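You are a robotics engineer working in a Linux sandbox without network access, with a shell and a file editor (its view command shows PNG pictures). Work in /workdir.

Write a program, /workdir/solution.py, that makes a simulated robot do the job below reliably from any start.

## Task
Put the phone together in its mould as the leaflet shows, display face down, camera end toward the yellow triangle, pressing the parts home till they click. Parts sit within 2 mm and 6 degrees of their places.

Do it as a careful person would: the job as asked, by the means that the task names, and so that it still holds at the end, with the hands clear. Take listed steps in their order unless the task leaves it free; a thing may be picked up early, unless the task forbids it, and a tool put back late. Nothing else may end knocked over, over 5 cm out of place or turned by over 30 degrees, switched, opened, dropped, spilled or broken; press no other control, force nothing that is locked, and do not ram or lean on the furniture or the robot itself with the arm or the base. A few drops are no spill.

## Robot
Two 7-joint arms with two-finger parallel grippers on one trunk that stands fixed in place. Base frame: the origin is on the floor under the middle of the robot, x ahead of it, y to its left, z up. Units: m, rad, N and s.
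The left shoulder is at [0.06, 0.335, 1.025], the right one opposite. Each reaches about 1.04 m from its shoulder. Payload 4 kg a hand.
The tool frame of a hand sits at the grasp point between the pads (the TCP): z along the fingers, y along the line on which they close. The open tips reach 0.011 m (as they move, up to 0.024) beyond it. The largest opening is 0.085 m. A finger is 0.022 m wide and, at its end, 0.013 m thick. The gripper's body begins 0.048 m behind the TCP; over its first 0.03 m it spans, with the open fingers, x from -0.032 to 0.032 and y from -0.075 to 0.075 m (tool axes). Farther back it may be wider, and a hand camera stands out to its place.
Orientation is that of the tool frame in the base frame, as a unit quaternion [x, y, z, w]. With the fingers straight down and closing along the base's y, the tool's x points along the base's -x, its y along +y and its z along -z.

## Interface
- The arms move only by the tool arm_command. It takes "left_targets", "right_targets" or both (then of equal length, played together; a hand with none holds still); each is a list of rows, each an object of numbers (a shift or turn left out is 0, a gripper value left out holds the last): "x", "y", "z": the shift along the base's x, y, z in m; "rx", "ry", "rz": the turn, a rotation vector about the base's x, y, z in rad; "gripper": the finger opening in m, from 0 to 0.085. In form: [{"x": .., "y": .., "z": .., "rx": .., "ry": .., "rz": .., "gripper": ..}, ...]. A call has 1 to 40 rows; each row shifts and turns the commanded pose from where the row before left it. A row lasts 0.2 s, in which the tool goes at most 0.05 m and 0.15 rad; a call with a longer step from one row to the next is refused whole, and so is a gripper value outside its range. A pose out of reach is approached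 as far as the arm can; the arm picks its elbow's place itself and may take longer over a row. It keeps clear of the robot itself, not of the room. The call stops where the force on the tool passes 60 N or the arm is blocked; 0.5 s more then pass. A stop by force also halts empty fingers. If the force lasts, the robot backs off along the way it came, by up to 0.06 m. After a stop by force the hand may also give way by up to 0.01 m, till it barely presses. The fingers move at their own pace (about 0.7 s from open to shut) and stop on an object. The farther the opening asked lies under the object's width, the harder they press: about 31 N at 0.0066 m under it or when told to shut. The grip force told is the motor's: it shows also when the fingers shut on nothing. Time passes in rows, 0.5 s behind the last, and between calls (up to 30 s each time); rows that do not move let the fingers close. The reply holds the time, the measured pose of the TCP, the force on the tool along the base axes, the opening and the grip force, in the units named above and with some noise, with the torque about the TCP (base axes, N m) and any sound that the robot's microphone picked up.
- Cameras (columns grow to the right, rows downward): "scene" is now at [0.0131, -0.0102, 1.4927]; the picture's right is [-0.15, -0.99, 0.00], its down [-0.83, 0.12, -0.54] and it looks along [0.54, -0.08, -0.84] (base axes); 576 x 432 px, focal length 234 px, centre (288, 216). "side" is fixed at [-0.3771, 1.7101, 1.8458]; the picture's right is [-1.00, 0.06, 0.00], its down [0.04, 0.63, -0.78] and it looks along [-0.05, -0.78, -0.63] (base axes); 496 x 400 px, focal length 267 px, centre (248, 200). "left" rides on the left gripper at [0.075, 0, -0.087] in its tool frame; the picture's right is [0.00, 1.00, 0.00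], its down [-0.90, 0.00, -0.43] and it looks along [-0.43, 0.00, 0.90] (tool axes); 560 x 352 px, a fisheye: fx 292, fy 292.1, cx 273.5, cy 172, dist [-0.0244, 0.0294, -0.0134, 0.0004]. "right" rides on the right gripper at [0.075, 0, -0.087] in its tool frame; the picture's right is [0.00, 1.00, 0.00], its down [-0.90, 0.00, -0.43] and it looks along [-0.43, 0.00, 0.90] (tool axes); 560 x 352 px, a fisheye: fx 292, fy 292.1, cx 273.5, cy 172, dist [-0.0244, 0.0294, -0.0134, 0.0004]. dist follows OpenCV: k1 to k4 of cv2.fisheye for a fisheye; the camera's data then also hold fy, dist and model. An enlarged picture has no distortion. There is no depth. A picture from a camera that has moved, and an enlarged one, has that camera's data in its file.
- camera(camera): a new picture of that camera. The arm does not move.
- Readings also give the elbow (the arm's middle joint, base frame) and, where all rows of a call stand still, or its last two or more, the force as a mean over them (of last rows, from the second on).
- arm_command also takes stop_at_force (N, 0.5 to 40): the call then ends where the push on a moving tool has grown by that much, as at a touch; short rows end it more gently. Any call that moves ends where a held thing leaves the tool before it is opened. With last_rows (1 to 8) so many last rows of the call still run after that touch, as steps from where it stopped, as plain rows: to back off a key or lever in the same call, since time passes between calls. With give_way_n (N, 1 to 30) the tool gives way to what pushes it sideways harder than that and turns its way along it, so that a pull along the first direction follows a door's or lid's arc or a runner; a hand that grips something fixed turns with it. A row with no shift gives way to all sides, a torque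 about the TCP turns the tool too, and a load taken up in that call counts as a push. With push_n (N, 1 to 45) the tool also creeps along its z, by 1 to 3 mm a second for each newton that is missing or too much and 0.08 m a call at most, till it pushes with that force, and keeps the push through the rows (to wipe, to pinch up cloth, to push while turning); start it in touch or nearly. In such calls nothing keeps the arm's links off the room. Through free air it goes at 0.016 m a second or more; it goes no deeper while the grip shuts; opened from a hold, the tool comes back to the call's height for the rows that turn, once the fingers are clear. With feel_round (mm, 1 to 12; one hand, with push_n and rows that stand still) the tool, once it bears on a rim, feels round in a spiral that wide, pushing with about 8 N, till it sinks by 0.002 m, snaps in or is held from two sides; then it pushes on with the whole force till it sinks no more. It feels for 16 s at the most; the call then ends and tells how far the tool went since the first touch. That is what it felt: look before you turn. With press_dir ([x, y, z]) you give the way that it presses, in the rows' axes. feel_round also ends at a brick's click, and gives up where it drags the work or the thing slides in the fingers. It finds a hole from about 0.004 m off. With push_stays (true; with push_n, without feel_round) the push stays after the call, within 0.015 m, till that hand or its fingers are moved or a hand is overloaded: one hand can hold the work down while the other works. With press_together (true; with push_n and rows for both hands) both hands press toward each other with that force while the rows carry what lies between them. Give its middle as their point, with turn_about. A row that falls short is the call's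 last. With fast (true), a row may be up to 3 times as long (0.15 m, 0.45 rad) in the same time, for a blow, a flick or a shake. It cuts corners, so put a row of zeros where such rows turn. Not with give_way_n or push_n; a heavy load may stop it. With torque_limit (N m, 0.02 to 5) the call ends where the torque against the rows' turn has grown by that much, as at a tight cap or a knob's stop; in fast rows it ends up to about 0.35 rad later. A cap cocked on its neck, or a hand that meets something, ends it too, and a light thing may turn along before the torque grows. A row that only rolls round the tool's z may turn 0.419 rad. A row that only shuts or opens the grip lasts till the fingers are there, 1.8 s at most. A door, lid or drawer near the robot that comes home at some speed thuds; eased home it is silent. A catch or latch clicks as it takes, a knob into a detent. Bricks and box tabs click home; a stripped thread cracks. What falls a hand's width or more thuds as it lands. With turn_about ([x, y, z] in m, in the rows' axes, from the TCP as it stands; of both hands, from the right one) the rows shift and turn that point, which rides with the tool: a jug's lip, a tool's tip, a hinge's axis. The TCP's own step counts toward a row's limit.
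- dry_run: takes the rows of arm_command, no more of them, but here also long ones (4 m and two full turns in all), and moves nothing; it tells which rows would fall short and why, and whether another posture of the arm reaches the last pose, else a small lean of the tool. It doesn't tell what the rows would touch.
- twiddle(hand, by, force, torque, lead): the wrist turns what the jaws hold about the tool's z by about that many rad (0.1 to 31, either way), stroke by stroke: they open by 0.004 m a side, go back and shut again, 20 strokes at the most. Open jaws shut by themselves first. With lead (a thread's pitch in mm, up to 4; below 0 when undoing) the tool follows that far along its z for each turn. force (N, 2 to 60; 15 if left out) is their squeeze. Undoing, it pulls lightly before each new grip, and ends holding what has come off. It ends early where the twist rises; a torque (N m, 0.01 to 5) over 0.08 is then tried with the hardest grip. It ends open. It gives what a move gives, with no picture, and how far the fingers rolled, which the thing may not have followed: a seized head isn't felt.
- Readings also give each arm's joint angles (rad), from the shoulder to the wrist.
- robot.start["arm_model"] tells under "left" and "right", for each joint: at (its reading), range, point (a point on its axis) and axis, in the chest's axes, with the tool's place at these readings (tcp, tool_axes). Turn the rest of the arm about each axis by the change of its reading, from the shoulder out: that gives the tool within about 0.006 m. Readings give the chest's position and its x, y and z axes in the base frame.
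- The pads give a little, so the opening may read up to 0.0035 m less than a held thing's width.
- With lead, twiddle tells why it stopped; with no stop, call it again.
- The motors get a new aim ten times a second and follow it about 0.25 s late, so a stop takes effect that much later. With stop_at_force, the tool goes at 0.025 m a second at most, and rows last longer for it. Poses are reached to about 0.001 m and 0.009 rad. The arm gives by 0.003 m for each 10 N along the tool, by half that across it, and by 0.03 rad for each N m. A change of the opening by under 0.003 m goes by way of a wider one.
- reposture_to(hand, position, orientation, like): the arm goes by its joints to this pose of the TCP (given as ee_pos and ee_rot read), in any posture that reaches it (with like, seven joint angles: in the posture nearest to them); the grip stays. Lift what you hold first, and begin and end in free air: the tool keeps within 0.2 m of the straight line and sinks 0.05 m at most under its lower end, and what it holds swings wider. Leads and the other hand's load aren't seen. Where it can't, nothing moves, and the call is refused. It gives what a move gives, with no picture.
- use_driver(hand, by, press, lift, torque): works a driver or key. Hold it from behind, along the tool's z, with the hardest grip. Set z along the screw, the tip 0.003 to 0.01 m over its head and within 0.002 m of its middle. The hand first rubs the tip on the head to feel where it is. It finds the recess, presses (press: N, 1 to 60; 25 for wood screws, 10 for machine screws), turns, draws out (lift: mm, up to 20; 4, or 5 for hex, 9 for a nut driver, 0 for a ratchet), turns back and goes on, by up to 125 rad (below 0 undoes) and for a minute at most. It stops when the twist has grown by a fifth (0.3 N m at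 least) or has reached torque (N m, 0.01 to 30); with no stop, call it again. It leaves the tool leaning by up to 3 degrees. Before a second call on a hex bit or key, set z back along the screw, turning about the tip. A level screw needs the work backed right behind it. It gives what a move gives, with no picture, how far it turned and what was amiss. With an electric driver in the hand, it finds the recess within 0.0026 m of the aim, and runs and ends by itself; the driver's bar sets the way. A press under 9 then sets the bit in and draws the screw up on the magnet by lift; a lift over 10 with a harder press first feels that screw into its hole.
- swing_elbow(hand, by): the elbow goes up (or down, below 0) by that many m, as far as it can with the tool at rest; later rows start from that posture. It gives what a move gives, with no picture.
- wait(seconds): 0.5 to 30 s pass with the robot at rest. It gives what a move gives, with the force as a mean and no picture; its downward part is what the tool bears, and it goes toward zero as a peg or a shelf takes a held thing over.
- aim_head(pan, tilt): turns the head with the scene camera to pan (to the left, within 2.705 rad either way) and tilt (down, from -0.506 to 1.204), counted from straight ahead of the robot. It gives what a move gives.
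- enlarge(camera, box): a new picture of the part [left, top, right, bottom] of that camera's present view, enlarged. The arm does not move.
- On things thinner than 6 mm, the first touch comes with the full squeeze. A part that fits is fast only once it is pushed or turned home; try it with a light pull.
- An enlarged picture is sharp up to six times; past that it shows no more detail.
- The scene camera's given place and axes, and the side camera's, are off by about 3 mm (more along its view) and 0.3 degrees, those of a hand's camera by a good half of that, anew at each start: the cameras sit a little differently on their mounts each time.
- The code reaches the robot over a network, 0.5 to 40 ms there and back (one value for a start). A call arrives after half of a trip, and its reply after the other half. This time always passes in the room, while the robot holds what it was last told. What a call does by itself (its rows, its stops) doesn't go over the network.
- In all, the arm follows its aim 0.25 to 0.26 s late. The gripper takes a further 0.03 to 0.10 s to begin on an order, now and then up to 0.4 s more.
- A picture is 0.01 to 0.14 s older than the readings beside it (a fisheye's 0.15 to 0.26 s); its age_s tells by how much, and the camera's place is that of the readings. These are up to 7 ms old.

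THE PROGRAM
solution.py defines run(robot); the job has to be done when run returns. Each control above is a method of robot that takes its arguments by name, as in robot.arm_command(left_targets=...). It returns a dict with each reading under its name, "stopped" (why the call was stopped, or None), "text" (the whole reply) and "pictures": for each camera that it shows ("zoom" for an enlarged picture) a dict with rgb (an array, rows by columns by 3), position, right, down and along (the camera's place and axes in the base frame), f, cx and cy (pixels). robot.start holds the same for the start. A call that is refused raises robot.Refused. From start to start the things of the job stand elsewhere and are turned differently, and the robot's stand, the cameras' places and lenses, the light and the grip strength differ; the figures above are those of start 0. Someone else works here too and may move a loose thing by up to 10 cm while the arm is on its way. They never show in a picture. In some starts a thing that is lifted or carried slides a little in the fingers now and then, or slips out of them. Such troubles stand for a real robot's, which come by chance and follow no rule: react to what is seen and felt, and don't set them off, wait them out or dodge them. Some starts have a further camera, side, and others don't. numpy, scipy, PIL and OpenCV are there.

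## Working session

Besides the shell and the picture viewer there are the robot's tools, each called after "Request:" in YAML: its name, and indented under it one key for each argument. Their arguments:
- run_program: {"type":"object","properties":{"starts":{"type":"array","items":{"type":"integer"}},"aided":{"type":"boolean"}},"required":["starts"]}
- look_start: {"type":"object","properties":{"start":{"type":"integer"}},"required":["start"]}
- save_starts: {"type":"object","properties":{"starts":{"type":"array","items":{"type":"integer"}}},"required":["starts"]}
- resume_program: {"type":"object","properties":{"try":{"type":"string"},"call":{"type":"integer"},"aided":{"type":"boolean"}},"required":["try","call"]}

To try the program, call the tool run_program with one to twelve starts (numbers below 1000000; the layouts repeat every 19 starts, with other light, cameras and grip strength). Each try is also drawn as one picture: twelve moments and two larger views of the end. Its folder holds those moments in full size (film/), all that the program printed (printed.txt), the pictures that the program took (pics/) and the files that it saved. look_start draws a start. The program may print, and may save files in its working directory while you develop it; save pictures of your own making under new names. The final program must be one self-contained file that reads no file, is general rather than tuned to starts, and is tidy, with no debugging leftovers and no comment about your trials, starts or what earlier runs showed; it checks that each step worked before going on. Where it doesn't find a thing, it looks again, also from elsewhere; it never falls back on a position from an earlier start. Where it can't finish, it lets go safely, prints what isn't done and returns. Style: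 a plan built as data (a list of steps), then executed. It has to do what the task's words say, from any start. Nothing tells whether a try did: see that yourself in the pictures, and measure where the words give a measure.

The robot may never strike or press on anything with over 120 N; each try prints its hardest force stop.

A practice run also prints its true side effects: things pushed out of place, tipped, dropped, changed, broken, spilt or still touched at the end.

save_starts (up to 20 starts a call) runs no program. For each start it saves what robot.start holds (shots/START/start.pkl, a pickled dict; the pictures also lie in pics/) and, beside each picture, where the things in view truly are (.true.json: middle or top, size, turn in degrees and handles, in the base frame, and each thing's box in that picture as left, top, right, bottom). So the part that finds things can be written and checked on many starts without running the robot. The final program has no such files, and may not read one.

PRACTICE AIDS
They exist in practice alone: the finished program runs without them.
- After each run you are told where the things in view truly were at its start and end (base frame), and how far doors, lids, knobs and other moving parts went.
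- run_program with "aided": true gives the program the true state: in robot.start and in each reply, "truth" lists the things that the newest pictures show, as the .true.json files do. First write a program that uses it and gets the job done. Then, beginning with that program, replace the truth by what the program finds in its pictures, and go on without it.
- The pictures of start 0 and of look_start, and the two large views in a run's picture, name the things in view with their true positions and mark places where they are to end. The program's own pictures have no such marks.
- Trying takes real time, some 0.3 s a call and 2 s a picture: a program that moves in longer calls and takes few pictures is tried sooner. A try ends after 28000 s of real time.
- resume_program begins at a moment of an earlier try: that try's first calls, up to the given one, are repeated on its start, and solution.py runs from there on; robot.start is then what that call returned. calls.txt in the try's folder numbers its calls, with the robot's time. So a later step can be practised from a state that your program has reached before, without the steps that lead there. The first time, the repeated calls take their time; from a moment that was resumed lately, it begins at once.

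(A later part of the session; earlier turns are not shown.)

View /workdir/tmp/m.png

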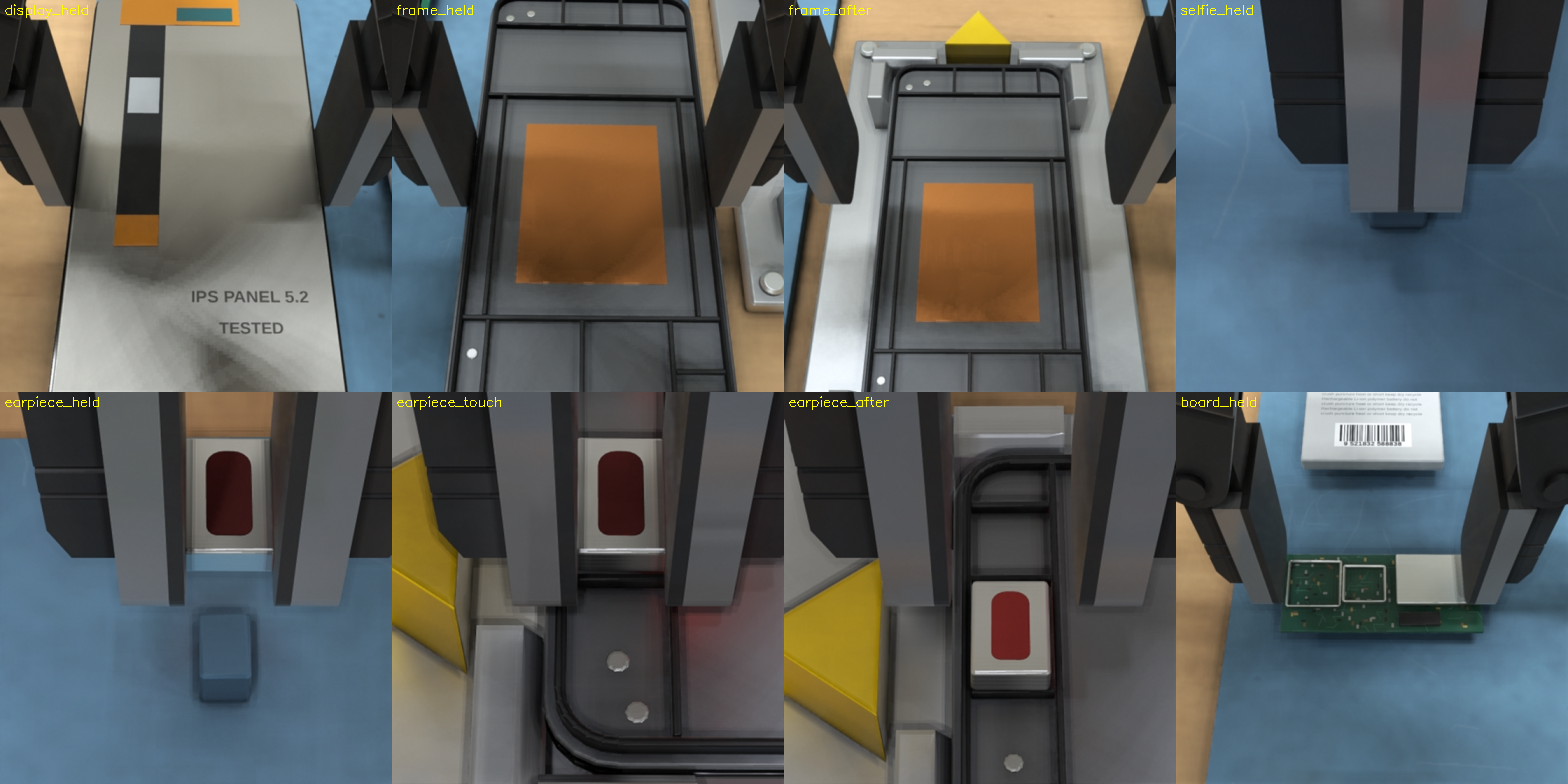

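```bash
cd /workdir && ls -la . src tmp runs
```

```text
.:
total 60
drwxr-xr-x  8 agent agent 4096 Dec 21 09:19 .
drwxr-xr-x 22 root  root  4096 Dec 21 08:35 ..
-rw-r--r--  1 agent agent 2434 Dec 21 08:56 body.py
-rw-r--r--  1 agent agent 3782 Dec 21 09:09 exp1.py
-rw-r--r--  1 agent agent 1920 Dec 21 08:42 lib0.py
drwxr-xr-x  2 agent agent 4096 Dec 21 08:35 pics
drwxr-xr-x 10 agent agent 4096 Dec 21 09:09 runs
drwxr-xr-x 21 agent agent 4096 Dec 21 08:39 shots
-rw-r--r--  1 agent agent 5702 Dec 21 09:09 solution.py
drwxr-xr-x  2 agent agent 4096 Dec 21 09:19 src
drwxr-xr-x  3 agent agent 4096 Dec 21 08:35 start0
drwxr-xr-x  2 agent agent 4096 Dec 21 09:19 tmp

runs:
total 40
drwxr-xr-x 10 agent agent 4096 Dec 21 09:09 .
drwxr-xr-x  8 agent agent 4096 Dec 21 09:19 ..
drwxr-xr-x  3 agent agent 4096 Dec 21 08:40 002_start1
drwxr-xr-x  4 agent agent 4096 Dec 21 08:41 003_start0
drwxr-xr-x  4 agent agent 4096 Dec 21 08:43 004_start0
drwxr-xr-x  4 agent agent 4096 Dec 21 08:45 005_start0
drwxr-xr-x  4 agent agent 4096 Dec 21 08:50 006_start0
drwxr-xr-x  4 agent agent 4096 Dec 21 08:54 007_start0
drwxr-xr-x  4 agent agent 4096 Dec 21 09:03 008_start0
drwxr-xr-x  4 agent agent 4096 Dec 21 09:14 009_start0

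src:
total 32
drwxr-xr-x 2 agent agent  4096 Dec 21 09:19 .
drwxr-xr-x 8 agent agent  4096 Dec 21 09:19 ..
-rw-r--r-- 1 agent agent  7832 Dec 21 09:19 a_models.py
-rw-r--r-- 1 agent agent 13215 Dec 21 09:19 b_vision.py

tmp:
total 15588
drwxr-xr-x 2 agent agent    4096 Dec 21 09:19 .
drwxr-xr-x 8 agent agent    4096 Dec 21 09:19 ..
-rw-r--r-- 1 agent agent    3430 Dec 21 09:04 ba.py
-rw-r--r-- 1 agent agent     451 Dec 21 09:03 chk.py
-rw-r--r-- 1 agent agent 1508205 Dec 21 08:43 leaf.png
-rw-r--r-- 1 agent agent 2429915 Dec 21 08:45 leaf0.png
-rw-r--r-- 1 agent agent 2464224 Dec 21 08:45 leaf1.png
-rw-r--r-- 1 agent agent 1411759 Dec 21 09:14 m.png
-rw-r--r-- 1 agent agent 1182009 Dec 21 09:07 m2.png
-rw-r--r-- 1 agent agent     526 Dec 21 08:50 mont.py
-rw-r--r-- 1 agent agent    1726 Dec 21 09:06 og.py
-rw-r--r-- 1 agent agent    1406 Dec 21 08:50 ortho.py
-rw-r--r-- 1 agent agent   29708 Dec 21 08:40 ov.txt
-rw-r--r-- 1 agent agent 2145313 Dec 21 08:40 ov0.png
-rw-r--r-- 1 agent agent 2168172 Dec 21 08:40 ov12.png
-rw-r--r-- 1 agent agent  386839 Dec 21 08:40 ov18.png
-rw-r--r-- 1 agent agent 2175926 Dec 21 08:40 ov6.png
-rw-r--r-- 1 agent agent     974 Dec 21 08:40 overview.py
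-rw-r--r-- 1 agent agent    2698 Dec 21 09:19 tv.py
```

```bash
cd /workdir && cat src/a_models.py src/b_vision.py
```

```text
"""Assemble the phone in its mould, following the leaflet.

Lengths are millimetres and poses are 4 x 4 matrices; metres appear only in the calls to the robot.
A part's own frame has its origin in the middle of its underside and y toward the phone's camera end.
The mould's frame has its origin on the middle of the red bed and y toward the yellow triangle.
"""
import itertools
from collections import namedtuple

import cv2
import numpy as np
from scipy.spatial.transform import Rotation

# ------------------------------------------------------------------ poses


def pose(x=0.0, y=0.0, z=0.0, yaw=0.0):
    c, s = np.cos(yaw), np.sin(yaw)
    return np.array([[c, -s, 0, x], [s, c, 0, y], [0, 0, 1, z], [0, 0, 0, 1.0]])


def rigid(shift=(0, 0, 0), turn=(0, 0, 0)):
    result = pose(*shift)
    result[:3, :3] = cv2.Rodrigues(np.array(turn, float))[0]
    return result


def inverse(frame):
    return np.linalg.inv(frame)


def carry(frame, points):
    return np.asarray(points, float) @ frame[:3, :3].T + frame[:3, 3]


def yaw_of(frame):
    return np.arctan2(frame[1, 0], frame[0, 0])


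def turn_of(frame):
    return Rotation.from_matrix(frame[:3, :3]).as_rotvec()


def tilt_of(frame):
    return np.arccos(np.clip(frame[2, 2], -1, 1))


def wrap(angle, period=2 * np.pi):
    return (angle + period / 2) % period - period / 2


def levelled(frame):
    return pose(*frame[:3, 3], yaw_of(frame))


# ------------------------------------------------------------------ what the things look like

METAL, STEEL, FLOOR, RIM = (170, 170, 165), (140, 142, 142), (98, 100, 104), (70, 72, 76)
BLACK, CHARCOAL, GLASS, WHITE = (36, 36, 37), (78, 82, 88), (34, 38, 62), (205, 210, 215)
ORANGE, COPPER, GOLD, YELLOW = (205, 132, 38), (175, 112, 58), (170, 138, 52), (225, 190, 38)
RED, BED, BLUE, NAVY = (170, 52, 48), (165, 62, 58), (40, 78, 150), (36, 72, 125)
GREEN, TEAL, SHADE, PRINT = (42, 102, 70), (48, 106, 106), (16, 32, 40), (140, 145, 165)
MAT, WOOD = (92, 132, 162), (185, 146, 100)

Prism = namedtuple("Prism", "outline low high colour sharp")


def outline(x0, x1, y0, y1, radius=0.0):
    corners = [(x1 - radius, y1 - radius), (x0 + radius, y1 - radius),
               (x0 + radius, y0 + radius), (x1 - radius, y0 + radius)]
    arc = np.linspace(0, np.pi / 2, 7 if radius else 1)
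    return np.array([(x + radius * np.cos(a + k * np.pi / 2), y + radius * np.sin(a + k * np.pi / 2))
                     for k, (x, y) in enumerate(corners) for a in arc])


def box(x0, x1, y0, y1, low, high, colour, radius=0.0, sharp=True):
    """A block with rounded corners; sharp is false for a blur of print that has no edge to measure."""
    return [Prism(outline(x0, x1, y0, y1, radius), low, high, colour, sharp)]


def slab(width, length, high, colour, radius=0.0):
    return box(-width / 2, width / 2, -length / 2, length / 2, 0, high, colour, radius)


def disc(x, y, radius, low, high, colour):
    return box(x - radius, x + radius, y - radius, y + radius, low, high, colour, radius)


def fence(x, y, width, length, wall, low, high, colour, radius):
    outer, inner = (outline(x - width / 2 + d, x + width / 2 - d, y - length / 2 + d, y + length / 2 - d, radius - d)
                    for d in (0, wall))
    return [Prism(np.array([outer[k - 1], outer[k], inner[k], inner[k - 1]]), low, high, colour, True)
            for k in range(len(outer))]


def camera_module(side, high, colour, barrel, lens):
    return (slab(side, side, high, colour) + disc(0, 0, barrel, high, high + 0.9, BLACK)
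            + disc(0, 0, lens, high + 0.9, high + 1, GLASS))


def moved(shape, x, y, z):
    return [p._replace(outline=p.outline + (x, y), low=p.low + z, high=p.high + z) for p in shape]


def ribs(*lines):
    return [p for line in lines for p in box(*line, 1, 2.4, BLACK)]


def screws(radius, low, high, *places):
    return [p for x, y in places for p in disc(x, y, radius, low, high, METAL)]


def guides():
    return [p for sx, sy in itertools.product((-1, 1), repeat=2) for x, y in (((31, 37.5), (48.5, 64.5)),
                                                                             ((14.5, 37.5), (65, 71.5)))
            for p in box(*sorted(np.multiply(x, sx)), *sorted(np.multiply(y, sy)), -10, 5, STEEL, sharp=False)]


SHAPES = {
    "mould": box(-49.5, 49.5, -85, 93, -18, -10, METAL, sharp=False) + guides()
    + box(-20, 20, -62, 62, -10, -0.9, STEEL, sharp=False) + box(-19.9, 19.9, -62, 62, -0.9, 0, BED)
    + [Prism(np.array([(-12, 74.1), (12, 74.1), (0, 91.1)]), -10, 5, YELLOW, True)],
    "display": slab(60, 128, 1.8, BLACK, 8) + box(-29.5, 29.5, -63.5, 63.5, 1.8, 2, METAL, 7.5)
    + box(-19, -9, -14, 48.3, 2, 2.05, BLACK) + box(-18, -10, 16, 28.5, 2.05, 2.1, WHITE)
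    + box(-19, -9, -22, -14, 2, 2.1, ORANGE) + box(-22, 12.4, 48.3, 61.3, 2, 2.1, ORANGE)
    + box(-5.7, 10.3, 50, 55.5, 2.1, 2.15, TEAL),
    "middle frame": slab(60, 128, 0.99, RIM, 8) + box(-27.5, 27.5, -61.5, 61.5, 0.99, 1, FLOOR, 5.5)
    + box(-17, 17, -30, 15, 1, 1.05, COPPER) + fence(0, 0, 57.4, 125.4, 1.2, 1, 3, BLACK, 6.7)
    + ribs((-27.5, 27.5, 49.5, 50.5), (-27.5, 27.5, 23, 24), (-27.5, 27.5, -38.8, -37.8),
           (-9, -8, 50.5, 61.5), (8, 9, 50.5, 61.5), (20, 21, 50.5, 61.5),
           (-23.5, -22.5, -37.8, 23), (22.5, 23.5, -37.8, 23), (17.1, 27.5, -50.2, -49.2),
           (-22.7, -21.7, -61.5, -38.8), (-2.7, -1.7, -61.5, -38.8), (16.1, 17.1, -61.5, -38.8))
    + screws(1.1, 1, 1.3, (-24, 54), (-18, 56), (-25, -46), (21.5, -55)),
    "earpiece": slab(15, 10, 4, METAL) + box(-5.5, 5.5, -2.5, 2.5, 4, 4.15, RED, 2),
    "selfie camera": camera_module(10, 3.5, ORANGE, 3.8, 2),
    "main board": slab(54, 24.6, 0.8, GREEN) + box(4.1, 26.1, -4.4, 11.3, 0.8, 2.3, METAL)
    + fence(-18.8, 2.2, 15.2, 15.2, 0.7, 0.8, 1.9, METAL, 1) + fence(-4.9, 2.2, 12.2, 12.2, 0.7, 0.8, 1.9, METAL, 1)
    + box(4.4, 15.4, -10.9, -6.9, 0.8, 1.7, BLACK),
    "board cover": slab(23, 16.4, 2.4, BLACK, 1.3) + box(-10.6, 0, -7.3, 7.3, 2.4, 2.6, METAL)
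    + screws(1.1, 2.4, 2.8, (8.5, -5.2), (8.5, 5.2)),
    "wide camera": camera_module(9.8, 3, BLUE, 3.75, 1.9),
    "main camera": camera_module(12.8, 3.5, METAL, 4.9, 2.6),
    "vibration motor": disc(0, 0, 4.6, 0, 3.9, GOLD) + disc(0, 0, 3, 3.9, 4.2, BLACK),
    "charging board": slab(16.8, 21.5, 0.8, NAVY) + box(-2.9, 8.1, 5.3, 9.3, 0.8, 1.8, BLACK)
    + box(-4.4, 4.4, -10.9, -3.8, 0.8, 3.6, METAL, 0.8),
    "loudspeaker": slab(18, 21.4, 4.5, BLACK) + box(-7, 7, -0.9, 9, 4.5, 4.7, METAL)
    + box(-6, 6, -10.75, -7.5, 4.5, 4.6, CHARCOAL),
    "port cover": box(-8.2, -5.2, -6.5, 6.5, 0, 3.2, METAL) + box(5.2, 8.2, -6.5, 6.5, 0, 3.2, METAL)
    + box(-8.2, 8.2, -6.5, 6.5, 3.2, 4.1, METAL, 1),
    "battery": box(-22, 22, -30, 24.5, 0, 4.4, WHITE) + box(-22, 22, 24.5, 30, 0, 4.5, ORANGE)
    + box(-16, 16, 13, 18, 4.4, 4.45, PRINT, sharp=False) + box(-10.5, 10.5, -24, -15.5, 4.4, 4.45, STEEL, sharp=False),
    "link cable": box(-5.2, 5.2, -37.4, -33.4, 0, 2.9, METAL) + box(-5.2, 5.2, 33.4, 37.4, 0, 2.9, METAL)
    + box(-5.5, 5.5, -37.5, 22.3, 2.9, 3.4, BLACK) + box(-5.5, 5.5, 22.3, 37.6, 2.9, 3.4, ORANGE),
    "back": slab(60, 128, 6.9, TEAL, 8) + box(-25.6, 1.3, 32, 45.8, 6.9, 6.95, SHADE),
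    "lens cover": slab(31, 18, 2.4, BLACK, 4.5) + disc(-6.4, 0, 6, 2.4, 2.7, METAL) + disc(-6.4, 0, 5, 2.7, 2.8, GLASS)
    + disc(7.4, 0, 4, 2.4, 2.7, METAL) + disc(7.4, 0, 3, 2.7, 2.8, GLASS),
}


def bounds(shape):
    """The eight corners of the box round a shape."""
    points = np.vstack([p.outline for p in shape])
    (x0, y0), (x1, y1) = points.min(0), points.max(0)
    return np.array(list(itertools.product((x0, x1), (y0, y1), (min(p.low for p in shape), max(p.high for p in shape)))))


def radius_of(shape):
    return np.hypot(*bounds(shape)[:, :2].T).max()


def height_of(shape):
    return max(p.high for p in shape)


# ------------------------------------------------------------------ seeing

Fit = namedtuple("Fit", "pose support")
Edges = namedtuple("Edges", "points tangents contrast")
TONES = np.array([[1 / 3, 1 / 3, 1 / 3], [0.9, 0, -0.9], [-0.6, 1.2, -0.6]], np.float32)


def tones(rgb):
    """Brightness and two hues on a log scale, where a change of light only adds a constant."""
    return np.log(np.asarray(rgb, np.float32) + 25) @ TONES.T


def fill(canvas, pixels, value):
    corners = np.round(np.clip(pixels, -1e5, 1e5) * 16).astype(np.int32)
    cv2.fillConvexPoly(canvas, cv2.convexHull(corners), value, cv2.LINE_8, 4)


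def at_height(points, z):
    return np.column_stack([points, np.full(len(points), z)])


def paint(shape, project, size):
    """Draw a shape seen from above, layer by layer. Gives a picture of face numbers and the faces' tones."""
    faces = np.zeros(size, np.int32)
    levels = sorted({z for p in shape for z in (p.low, p.high)})
    for low, high in zip(levels, levels[1:]):
        layer = [(k, p, project(at_height(p.outline, high))) for k, p in enumerate(shape) if p.low <= low < p.high]
        for k, p, top in layer:
            fill(faces, np.vstack([project(at_height(p.outline, low)), top]), 2 * k + 1)
        for k, p, top in layer:
            if p.high == high:
                fill(faces, top, 2 * k + 2)
    colours = [(0, 0, 0)] + [np.multiply(p.colour, shading) for p in shape for shading in (0.6, 1)]
    return faces, tones(colours)


class View:
    """An enlarged picture with the pose of its camera, and the pixels that the fingers hide."""

    def __init__(self, picture, camera, tool=None):
        self.image = tones(picture["rgb"])
        self.f, self.centre = picture["f"], np.array([picture["cx"], picture["cy"]])
        self.camera, self.tool = camera, tool
        self.hidden = np.zeros(self.image.shape[:2], np.uint8)
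        self.cache = {}

    def pixels(self, seen):
        return self.f * seen[..., :2] / np.maximum(seen[..., 2:], 1) + self.centre

    def project(self, points, frame=np.eye(4)):
        return self.pixels(carry(inverse(self.camera) @ frame, points))

    def scale(self, frame):
        """Pixels to the millimetre at a frame's origin."""
        return self.f / max(carry(inverse(self.camera), frame[:3, 3])[2], 1)

    def read(self, layer, pixels, blend=cv2.INTER_LINEAR, outside=0):
        grid = pixels.reshape(len(pixels), -1, 2).astype(np.float32)
        values = cv2.remap(layer, grid, None, blend, borderMode=cv2.BORDER_CONSTANT, borderValue=(outside,) * 4)
        return values.reshape(pixels.shape[:-1] + layer.shape[2:])

    def shows(self, pixels):
        return self.read(self.hidden, pixels, cv2.INTER_NEAREST, outside=1) == 0

    def steps(self, pixels, normals, contrast, blur):
        """How strong an edge of the expected direction and contrast is at these pixels (last axis: edge)."""
        blur = round(max(blur, 1.0), 1)
        if blur not in self.cache:
            soft = cv2.GaussianBlur(self.image, (0, 0), blur) * (blur * 2.5 / 8)
            self.cache[blur] = [cv2.Sobel(soft, cv2.CV_32F, *order) for order in ((1, 0), (0, 1))]
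        du, dv = (self.read(layer, pixels) for layer in self.cache[blur])
        nu, nv = normals[:, :1].astype(np.float32), normals[:, 1:].astype(np.float32)
        across, along = du * nu + dv * nv, dv * nu - du * nv
        signed = np.einsum("...k,...k->...", across, contrast.astype(np.float32))
        strength = np.where(contrast.any(1), signed, 0.6 * np.linalg.norm(across, axis=-1))
        return strength - 0.4 * np.linalg.norm(along, axis=-1)


def edge_pixels(view, edges, seen):
    """Where edges fall in a picture when their shape stands at `seen` in the camera's frame, and their normals."""
    pixels = view.pixels(carry(seen, edges.points))
    run = view.pixels(carry(seen, edges.points + 0.1 * edges.tangents)) - pixels
    run /= np.maximum(np.linalg.norm(run, axis=1, keepdims=True), 1e-9)
    return pixels, run[:, ::-1] * (-1, 1)


def visible_edges(view, shape, frame, around=()):
    """Sample the edges of a shape that the view should show. `around` hides some and backs others."""
    spacing = np.clip(radius_of(shape) / 30, 0.45, 1.6)
    scene = list(shape) + list(around)
    faces, colours = paint(scene, lambda points: view.project(points, frame), view.hidden.shape)
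    samples = []
    for k, prism in enumerate(shape):
        for a, b in zip(prism.outline, np.roll(prism.outline, -1, 0)):
            length = np.hypot(*(b - a))
            if prism.sharp and length > spacing / 3:
                count = max(1, int(length / spacing))
                samples += [(*(a + (b - a) * (n + 0.5) / count), z, *((b - a) / length), 0, k, z == prism.high)
                            for n in range(count) for z in (prism.low, prism.high)]
    samples = np.array(samples)
    edges, owner, top = Edges(samples[:, :3], samples[:, 3:6], None), samples[:, 6], samples[:, 7] > 0
    pixels, normals = edge_pixels(view, edges, inverse(view.camera) @ frame)
    inner, outer = (view.read(faces.astype(np.float32), pixels + side * normals, cv2.INTER_NEAREST).astype(int)
                    for side in (-2, 2))
    owned = np.where(top, inner == 2 * owner + 2, (inner == 2 * owner + 1) | (inner == 2 * owner + 2))
    eye = carry(inverse(frame), view.camera[:3, 3]) - edges.points
    facing = np.cross(eye, edges.tangents)[:, 2] > 0
    step = colours[outer] - colours[inner]
    size = np.linalg.norm(step, axis=1)
    keep = (owned & (top | facing) & ((outer == 0) | (size > 0.25)) & (top | (outer != inner))
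            & view.shows(pixels - 4 * normals) & view.shows(pixels + 4 * normals))
    contrast = step / np.maximum(size, 1e-6)[:, None] * (outer > 0)[:, None]
    return Edges(edges.points[keep], edges.tangents[keep], contrast[keep])


def shaken(frame, vector, radius):
    """Move a frame in its own axes; turns are given as the travel at that radius."""
    return frame @ rigid(vector[:3], np.divide(vector[3:], radius))


def sweep(view, shape, frame, spans, around=()):
    """Try all poses within `spans` (three shifts, three turns) of a frame for the one whose edges show best."""
    edges = visible_edges(view, shape, frame, around)
    if len(edges.points) < 12:
        return frame
    edges = Edges(*(column[::1 + len(column) // 220] for column in edges))
    grids = [np.linspace(-span, span, 1 + 2 * int(np.ceil(span / step))) for span, step in zip(spans, [0.4] * 3 + [0.7] * 3)]
    shifts = np.array(list(itertools.product(*grids[:3])))
    radius, blur, to_camera = radius_of(shape), 0.3 * view.scale(frame), inverse(view.camera)
    offsets = shifts @ (to_camera @ frame)[:3, :3].T
    best = (-np.inf, frame)
    for turn in itertools.product(*grids[3:]):
        seen = to_camera @ shaken(frame, (0, 0, 0, *turn), radius)
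        pixels = view.pixels(carry(seen, edges.points) + offsets[:, None])
        steps = view.steps(pixels, edge_pixels(view, edges, seen)[1], edges.contrast, blur)
        scores = np.tanh(steps / 0.3).clip(-0.3).mean(1) - 0.004 * (np.linalg.norm(shifts, axis=1) + np.linalg.norm(turn))
        if scores.max() > best[0]:
            best = (scores.max(), shaken(frame, (*shifts[scores.argmax()], *turn), radius))
    return best[1]


def match_edges(view, edges, seen, reach):
    """For each edge sample, the pixel of the best edge within reach, its normal and how far to trust it."""
    scale = view.f / seen[2, 3]
    pixels, normals = edge_pixels(view, edges, seen)
    span = max(reach * scale, 2.0)
    ladder = np.linspace(-span, span, 21)
    steps = view.steps(pixels + ladder[:, None, None] * normals, normals, edges.contrast, 0.12 * scale)
    middle = steps[1:-1]
    peaks = np.where((middle >= steps[:-2]) & (middle > steps[2:]), middle, 0)
    rung = (np.tanh(peaks / 0.6) * (1 - 0.5 * (ladder[1:-1, None] / span) ** 2)).argmax(0)
    column = np.arange(len(pixels))
    before, peak, after = (steps[rung + k, column] for k in range(3))
    fraction = np.clip(0.5 * (before - after) / np.minimum(before - 2 * peak + after, -1e-6), -0.5, 0.5)
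    offset = ladder[rung + 1] + fraction * (ladder[1] - ladder[0])
    trust = np.clip((peaks[rung, column] - 0.04) / 0.2, 0, 1) * np.where(edges.contrast.any(1), 1, 0.6)
    return pixels + offset[:, None] * normals, normals / scale, trust


def align(views, edges, seen_at, slack, reaches=(1.0, 0.7, 0.5, 0.4)):
    """Find the numbers for which seen_at(numbers), a shape's pose in each camera, lays its edges on the pictures'.

    `slack` is how far each number is expected to lie from zero. Gives them and the share of edges that agree.
    """
    numbers, slack = np.zeros(len(slack)), np.maximum(slack, 1e-4)
    if sum(len(e.points) for e in edges) < 12:
        return numbers, 0.0
    pairs = [k for k, e in enumerate(edges) if len(e.points)]
    for reach in reaches:
        seen = seen_at(numbers)
        matches = [match_edges(views[k], edges[k], seen[k], reach) for k in pairs]
        trust = np.concatenate([match[2] for match in matches])

        def misses(values):
            frames = seen_at(values)
            return np.concatenate([((views[k].pixels(carry(frames[k], edges[k].points)) - found) * normals).sum(1)
                                   for k, (found, normals, _) in zip(pairs, matches)])

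        now = misses(numbers)
        slopes = np.column_stack([(misses(numbers + nudge) - now) / 1e-3 for nudge in 1e-3 * np.eye(len(numbers))])
        change = np.zeros(len(numbers))
        for _ in range(5):
            weights = trust / (1 + ((now + slopes @ change) / (0.35 * reach)) ** 2) / 0.35 ** 2
            change = np.linalg.solve(slopes.T * weights @ slopes + np.diag(slack ** -2.0),
                                     -slopes.T @ (weights * now) - numbers / slack ** 2)
        numbers = numbers + change
    agree = (np.abs(misses(numbers)) < 0.3) & (trust > 0.15)
    return numbers, agree.mean()


def refine(views, shape, frame, slack, around=(), frames=None):
    """Fit a shape's pose to one view or more, starting within a millimetre of it."""
    radius = radius_of(shape)
    edges = [visible_edges(view, shape, frame, around) for view in views]
    to_cameras = [inverse(view.camera) for view in views]
    numbers, support = align(views, edges, lambda v: [c @ shaken(frame, v, radius) for c in to_cameras], slack)
    return Fit(shaken(frame, numbers, radius), support)


def candidates(view, shape, centre, span, yaws, ground=MAT, count=1):
    """Search a level square round `centre` for a shape on a plain ground. Gives (score, pose), best first."""
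    radius, top = radius_of(shape), height_of(shape)
    pitch = max(np.sqrt(radius) / 4.5, 1 / view.scale(pose(*centre)))
    rim = int(round(np.clip(radius / 3, 3, 6) / pitch))
    half = int(np.ceil((radius + top) / pitch)) + rim + 1
    ticks = np.arange(-int(span / pitch) - half, int(span / pitch) + half + 1) * pitch
    plane = np.stack(np.broadcast_arrays(ticks[None] + centre[0], ticks[:, None] + centre[1], centre[2] + top), -1)
    pixels = view.project(plane)
    soft = cv2.GaussianBlur(view.image, (0, 0), 0.5 * pitch * view.scale(pose(*centre)))
    emphasis = np.array([0.7, 1, 1], np.float32)
    shown = view.shows(pixels)
    image = np.where(shown[..., None], view.read(soft, pixels), tones(ground)) * emphasis
    power = (image ** 2).sum(-1)
    sight = np.add(centre, (0, 0, top)) - view.camera[:3, 3]
    best = np.full((len(ticks) - 2 * half,) * 2, -np.inf)
    best_yaw = np.zeros(best.shape)
    for yaw in yaws:
        def project(points):
            turned = carry(pose(yaw=yaw), points)
            return (turned[:, :2] + (top - turned[:, 2:]) * sight[:2] / sight[2]) * (2 / pitch) + 2 * half + 0.5

        faces, colours = paint(shape, project, (4 * half + 2,) * 2)
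        colours[0] = tones(ground)
        template = cv2.GaussianBlur(cv2.resize(colours[faces], None, fx=0.5, fy=0.5, interpolation=cv2.INTER_AREA),
                                    (0, 0), 0.6) * emphasis
        mask = cv2.dilate((faces[::2, ::2] > 0).astype(np.float32), cv2.getStructuringElement(cv2.MORPH_ELLIPSE, (2 * rim + 1,) * 2))
        mask /= mask.sum()
        template -= np.tensordot(mask, template, 2)
        variance = (mask * (template ** 2).sum(-1)).sum()
        means = [cv2.matchTemplate(np.ascontiguousarray(image[..., k]), mask, cv2.TM_CCORR) for k in range(3)]
        spread = cv2.matchTemplate(power, mask, cv2.TM_CCORR) - sum(mean ** 2 for mean in means)
        score = 2 * cv2.matchTemplate(image, template * mask[..., None], cv2.TM_CCORR) / (variance + spread.clip(0))
        best_yaw[score > best] = yaw
        best = np.maximum(best, score)
    found = []
    for _ in range(count):
        row, column = np.unravel_index(best.argmax(), best.shape)
        found.append((float(best[row, column]), pose(*plane[row + half, column + half, :2], centre[2], best_yaw[row, column])))
        cv2.circle(best, (int(column), int(row)), int(radius / pitch), -np.inf, -1)
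    return found


def yaw_range(shape, middle, span):
    step = min(2.2 / radius_of(shape), np.radians(12))
    return middle + np.linspace(-span, span, 1 + 2 * int(np.ceil(span / step)))
```

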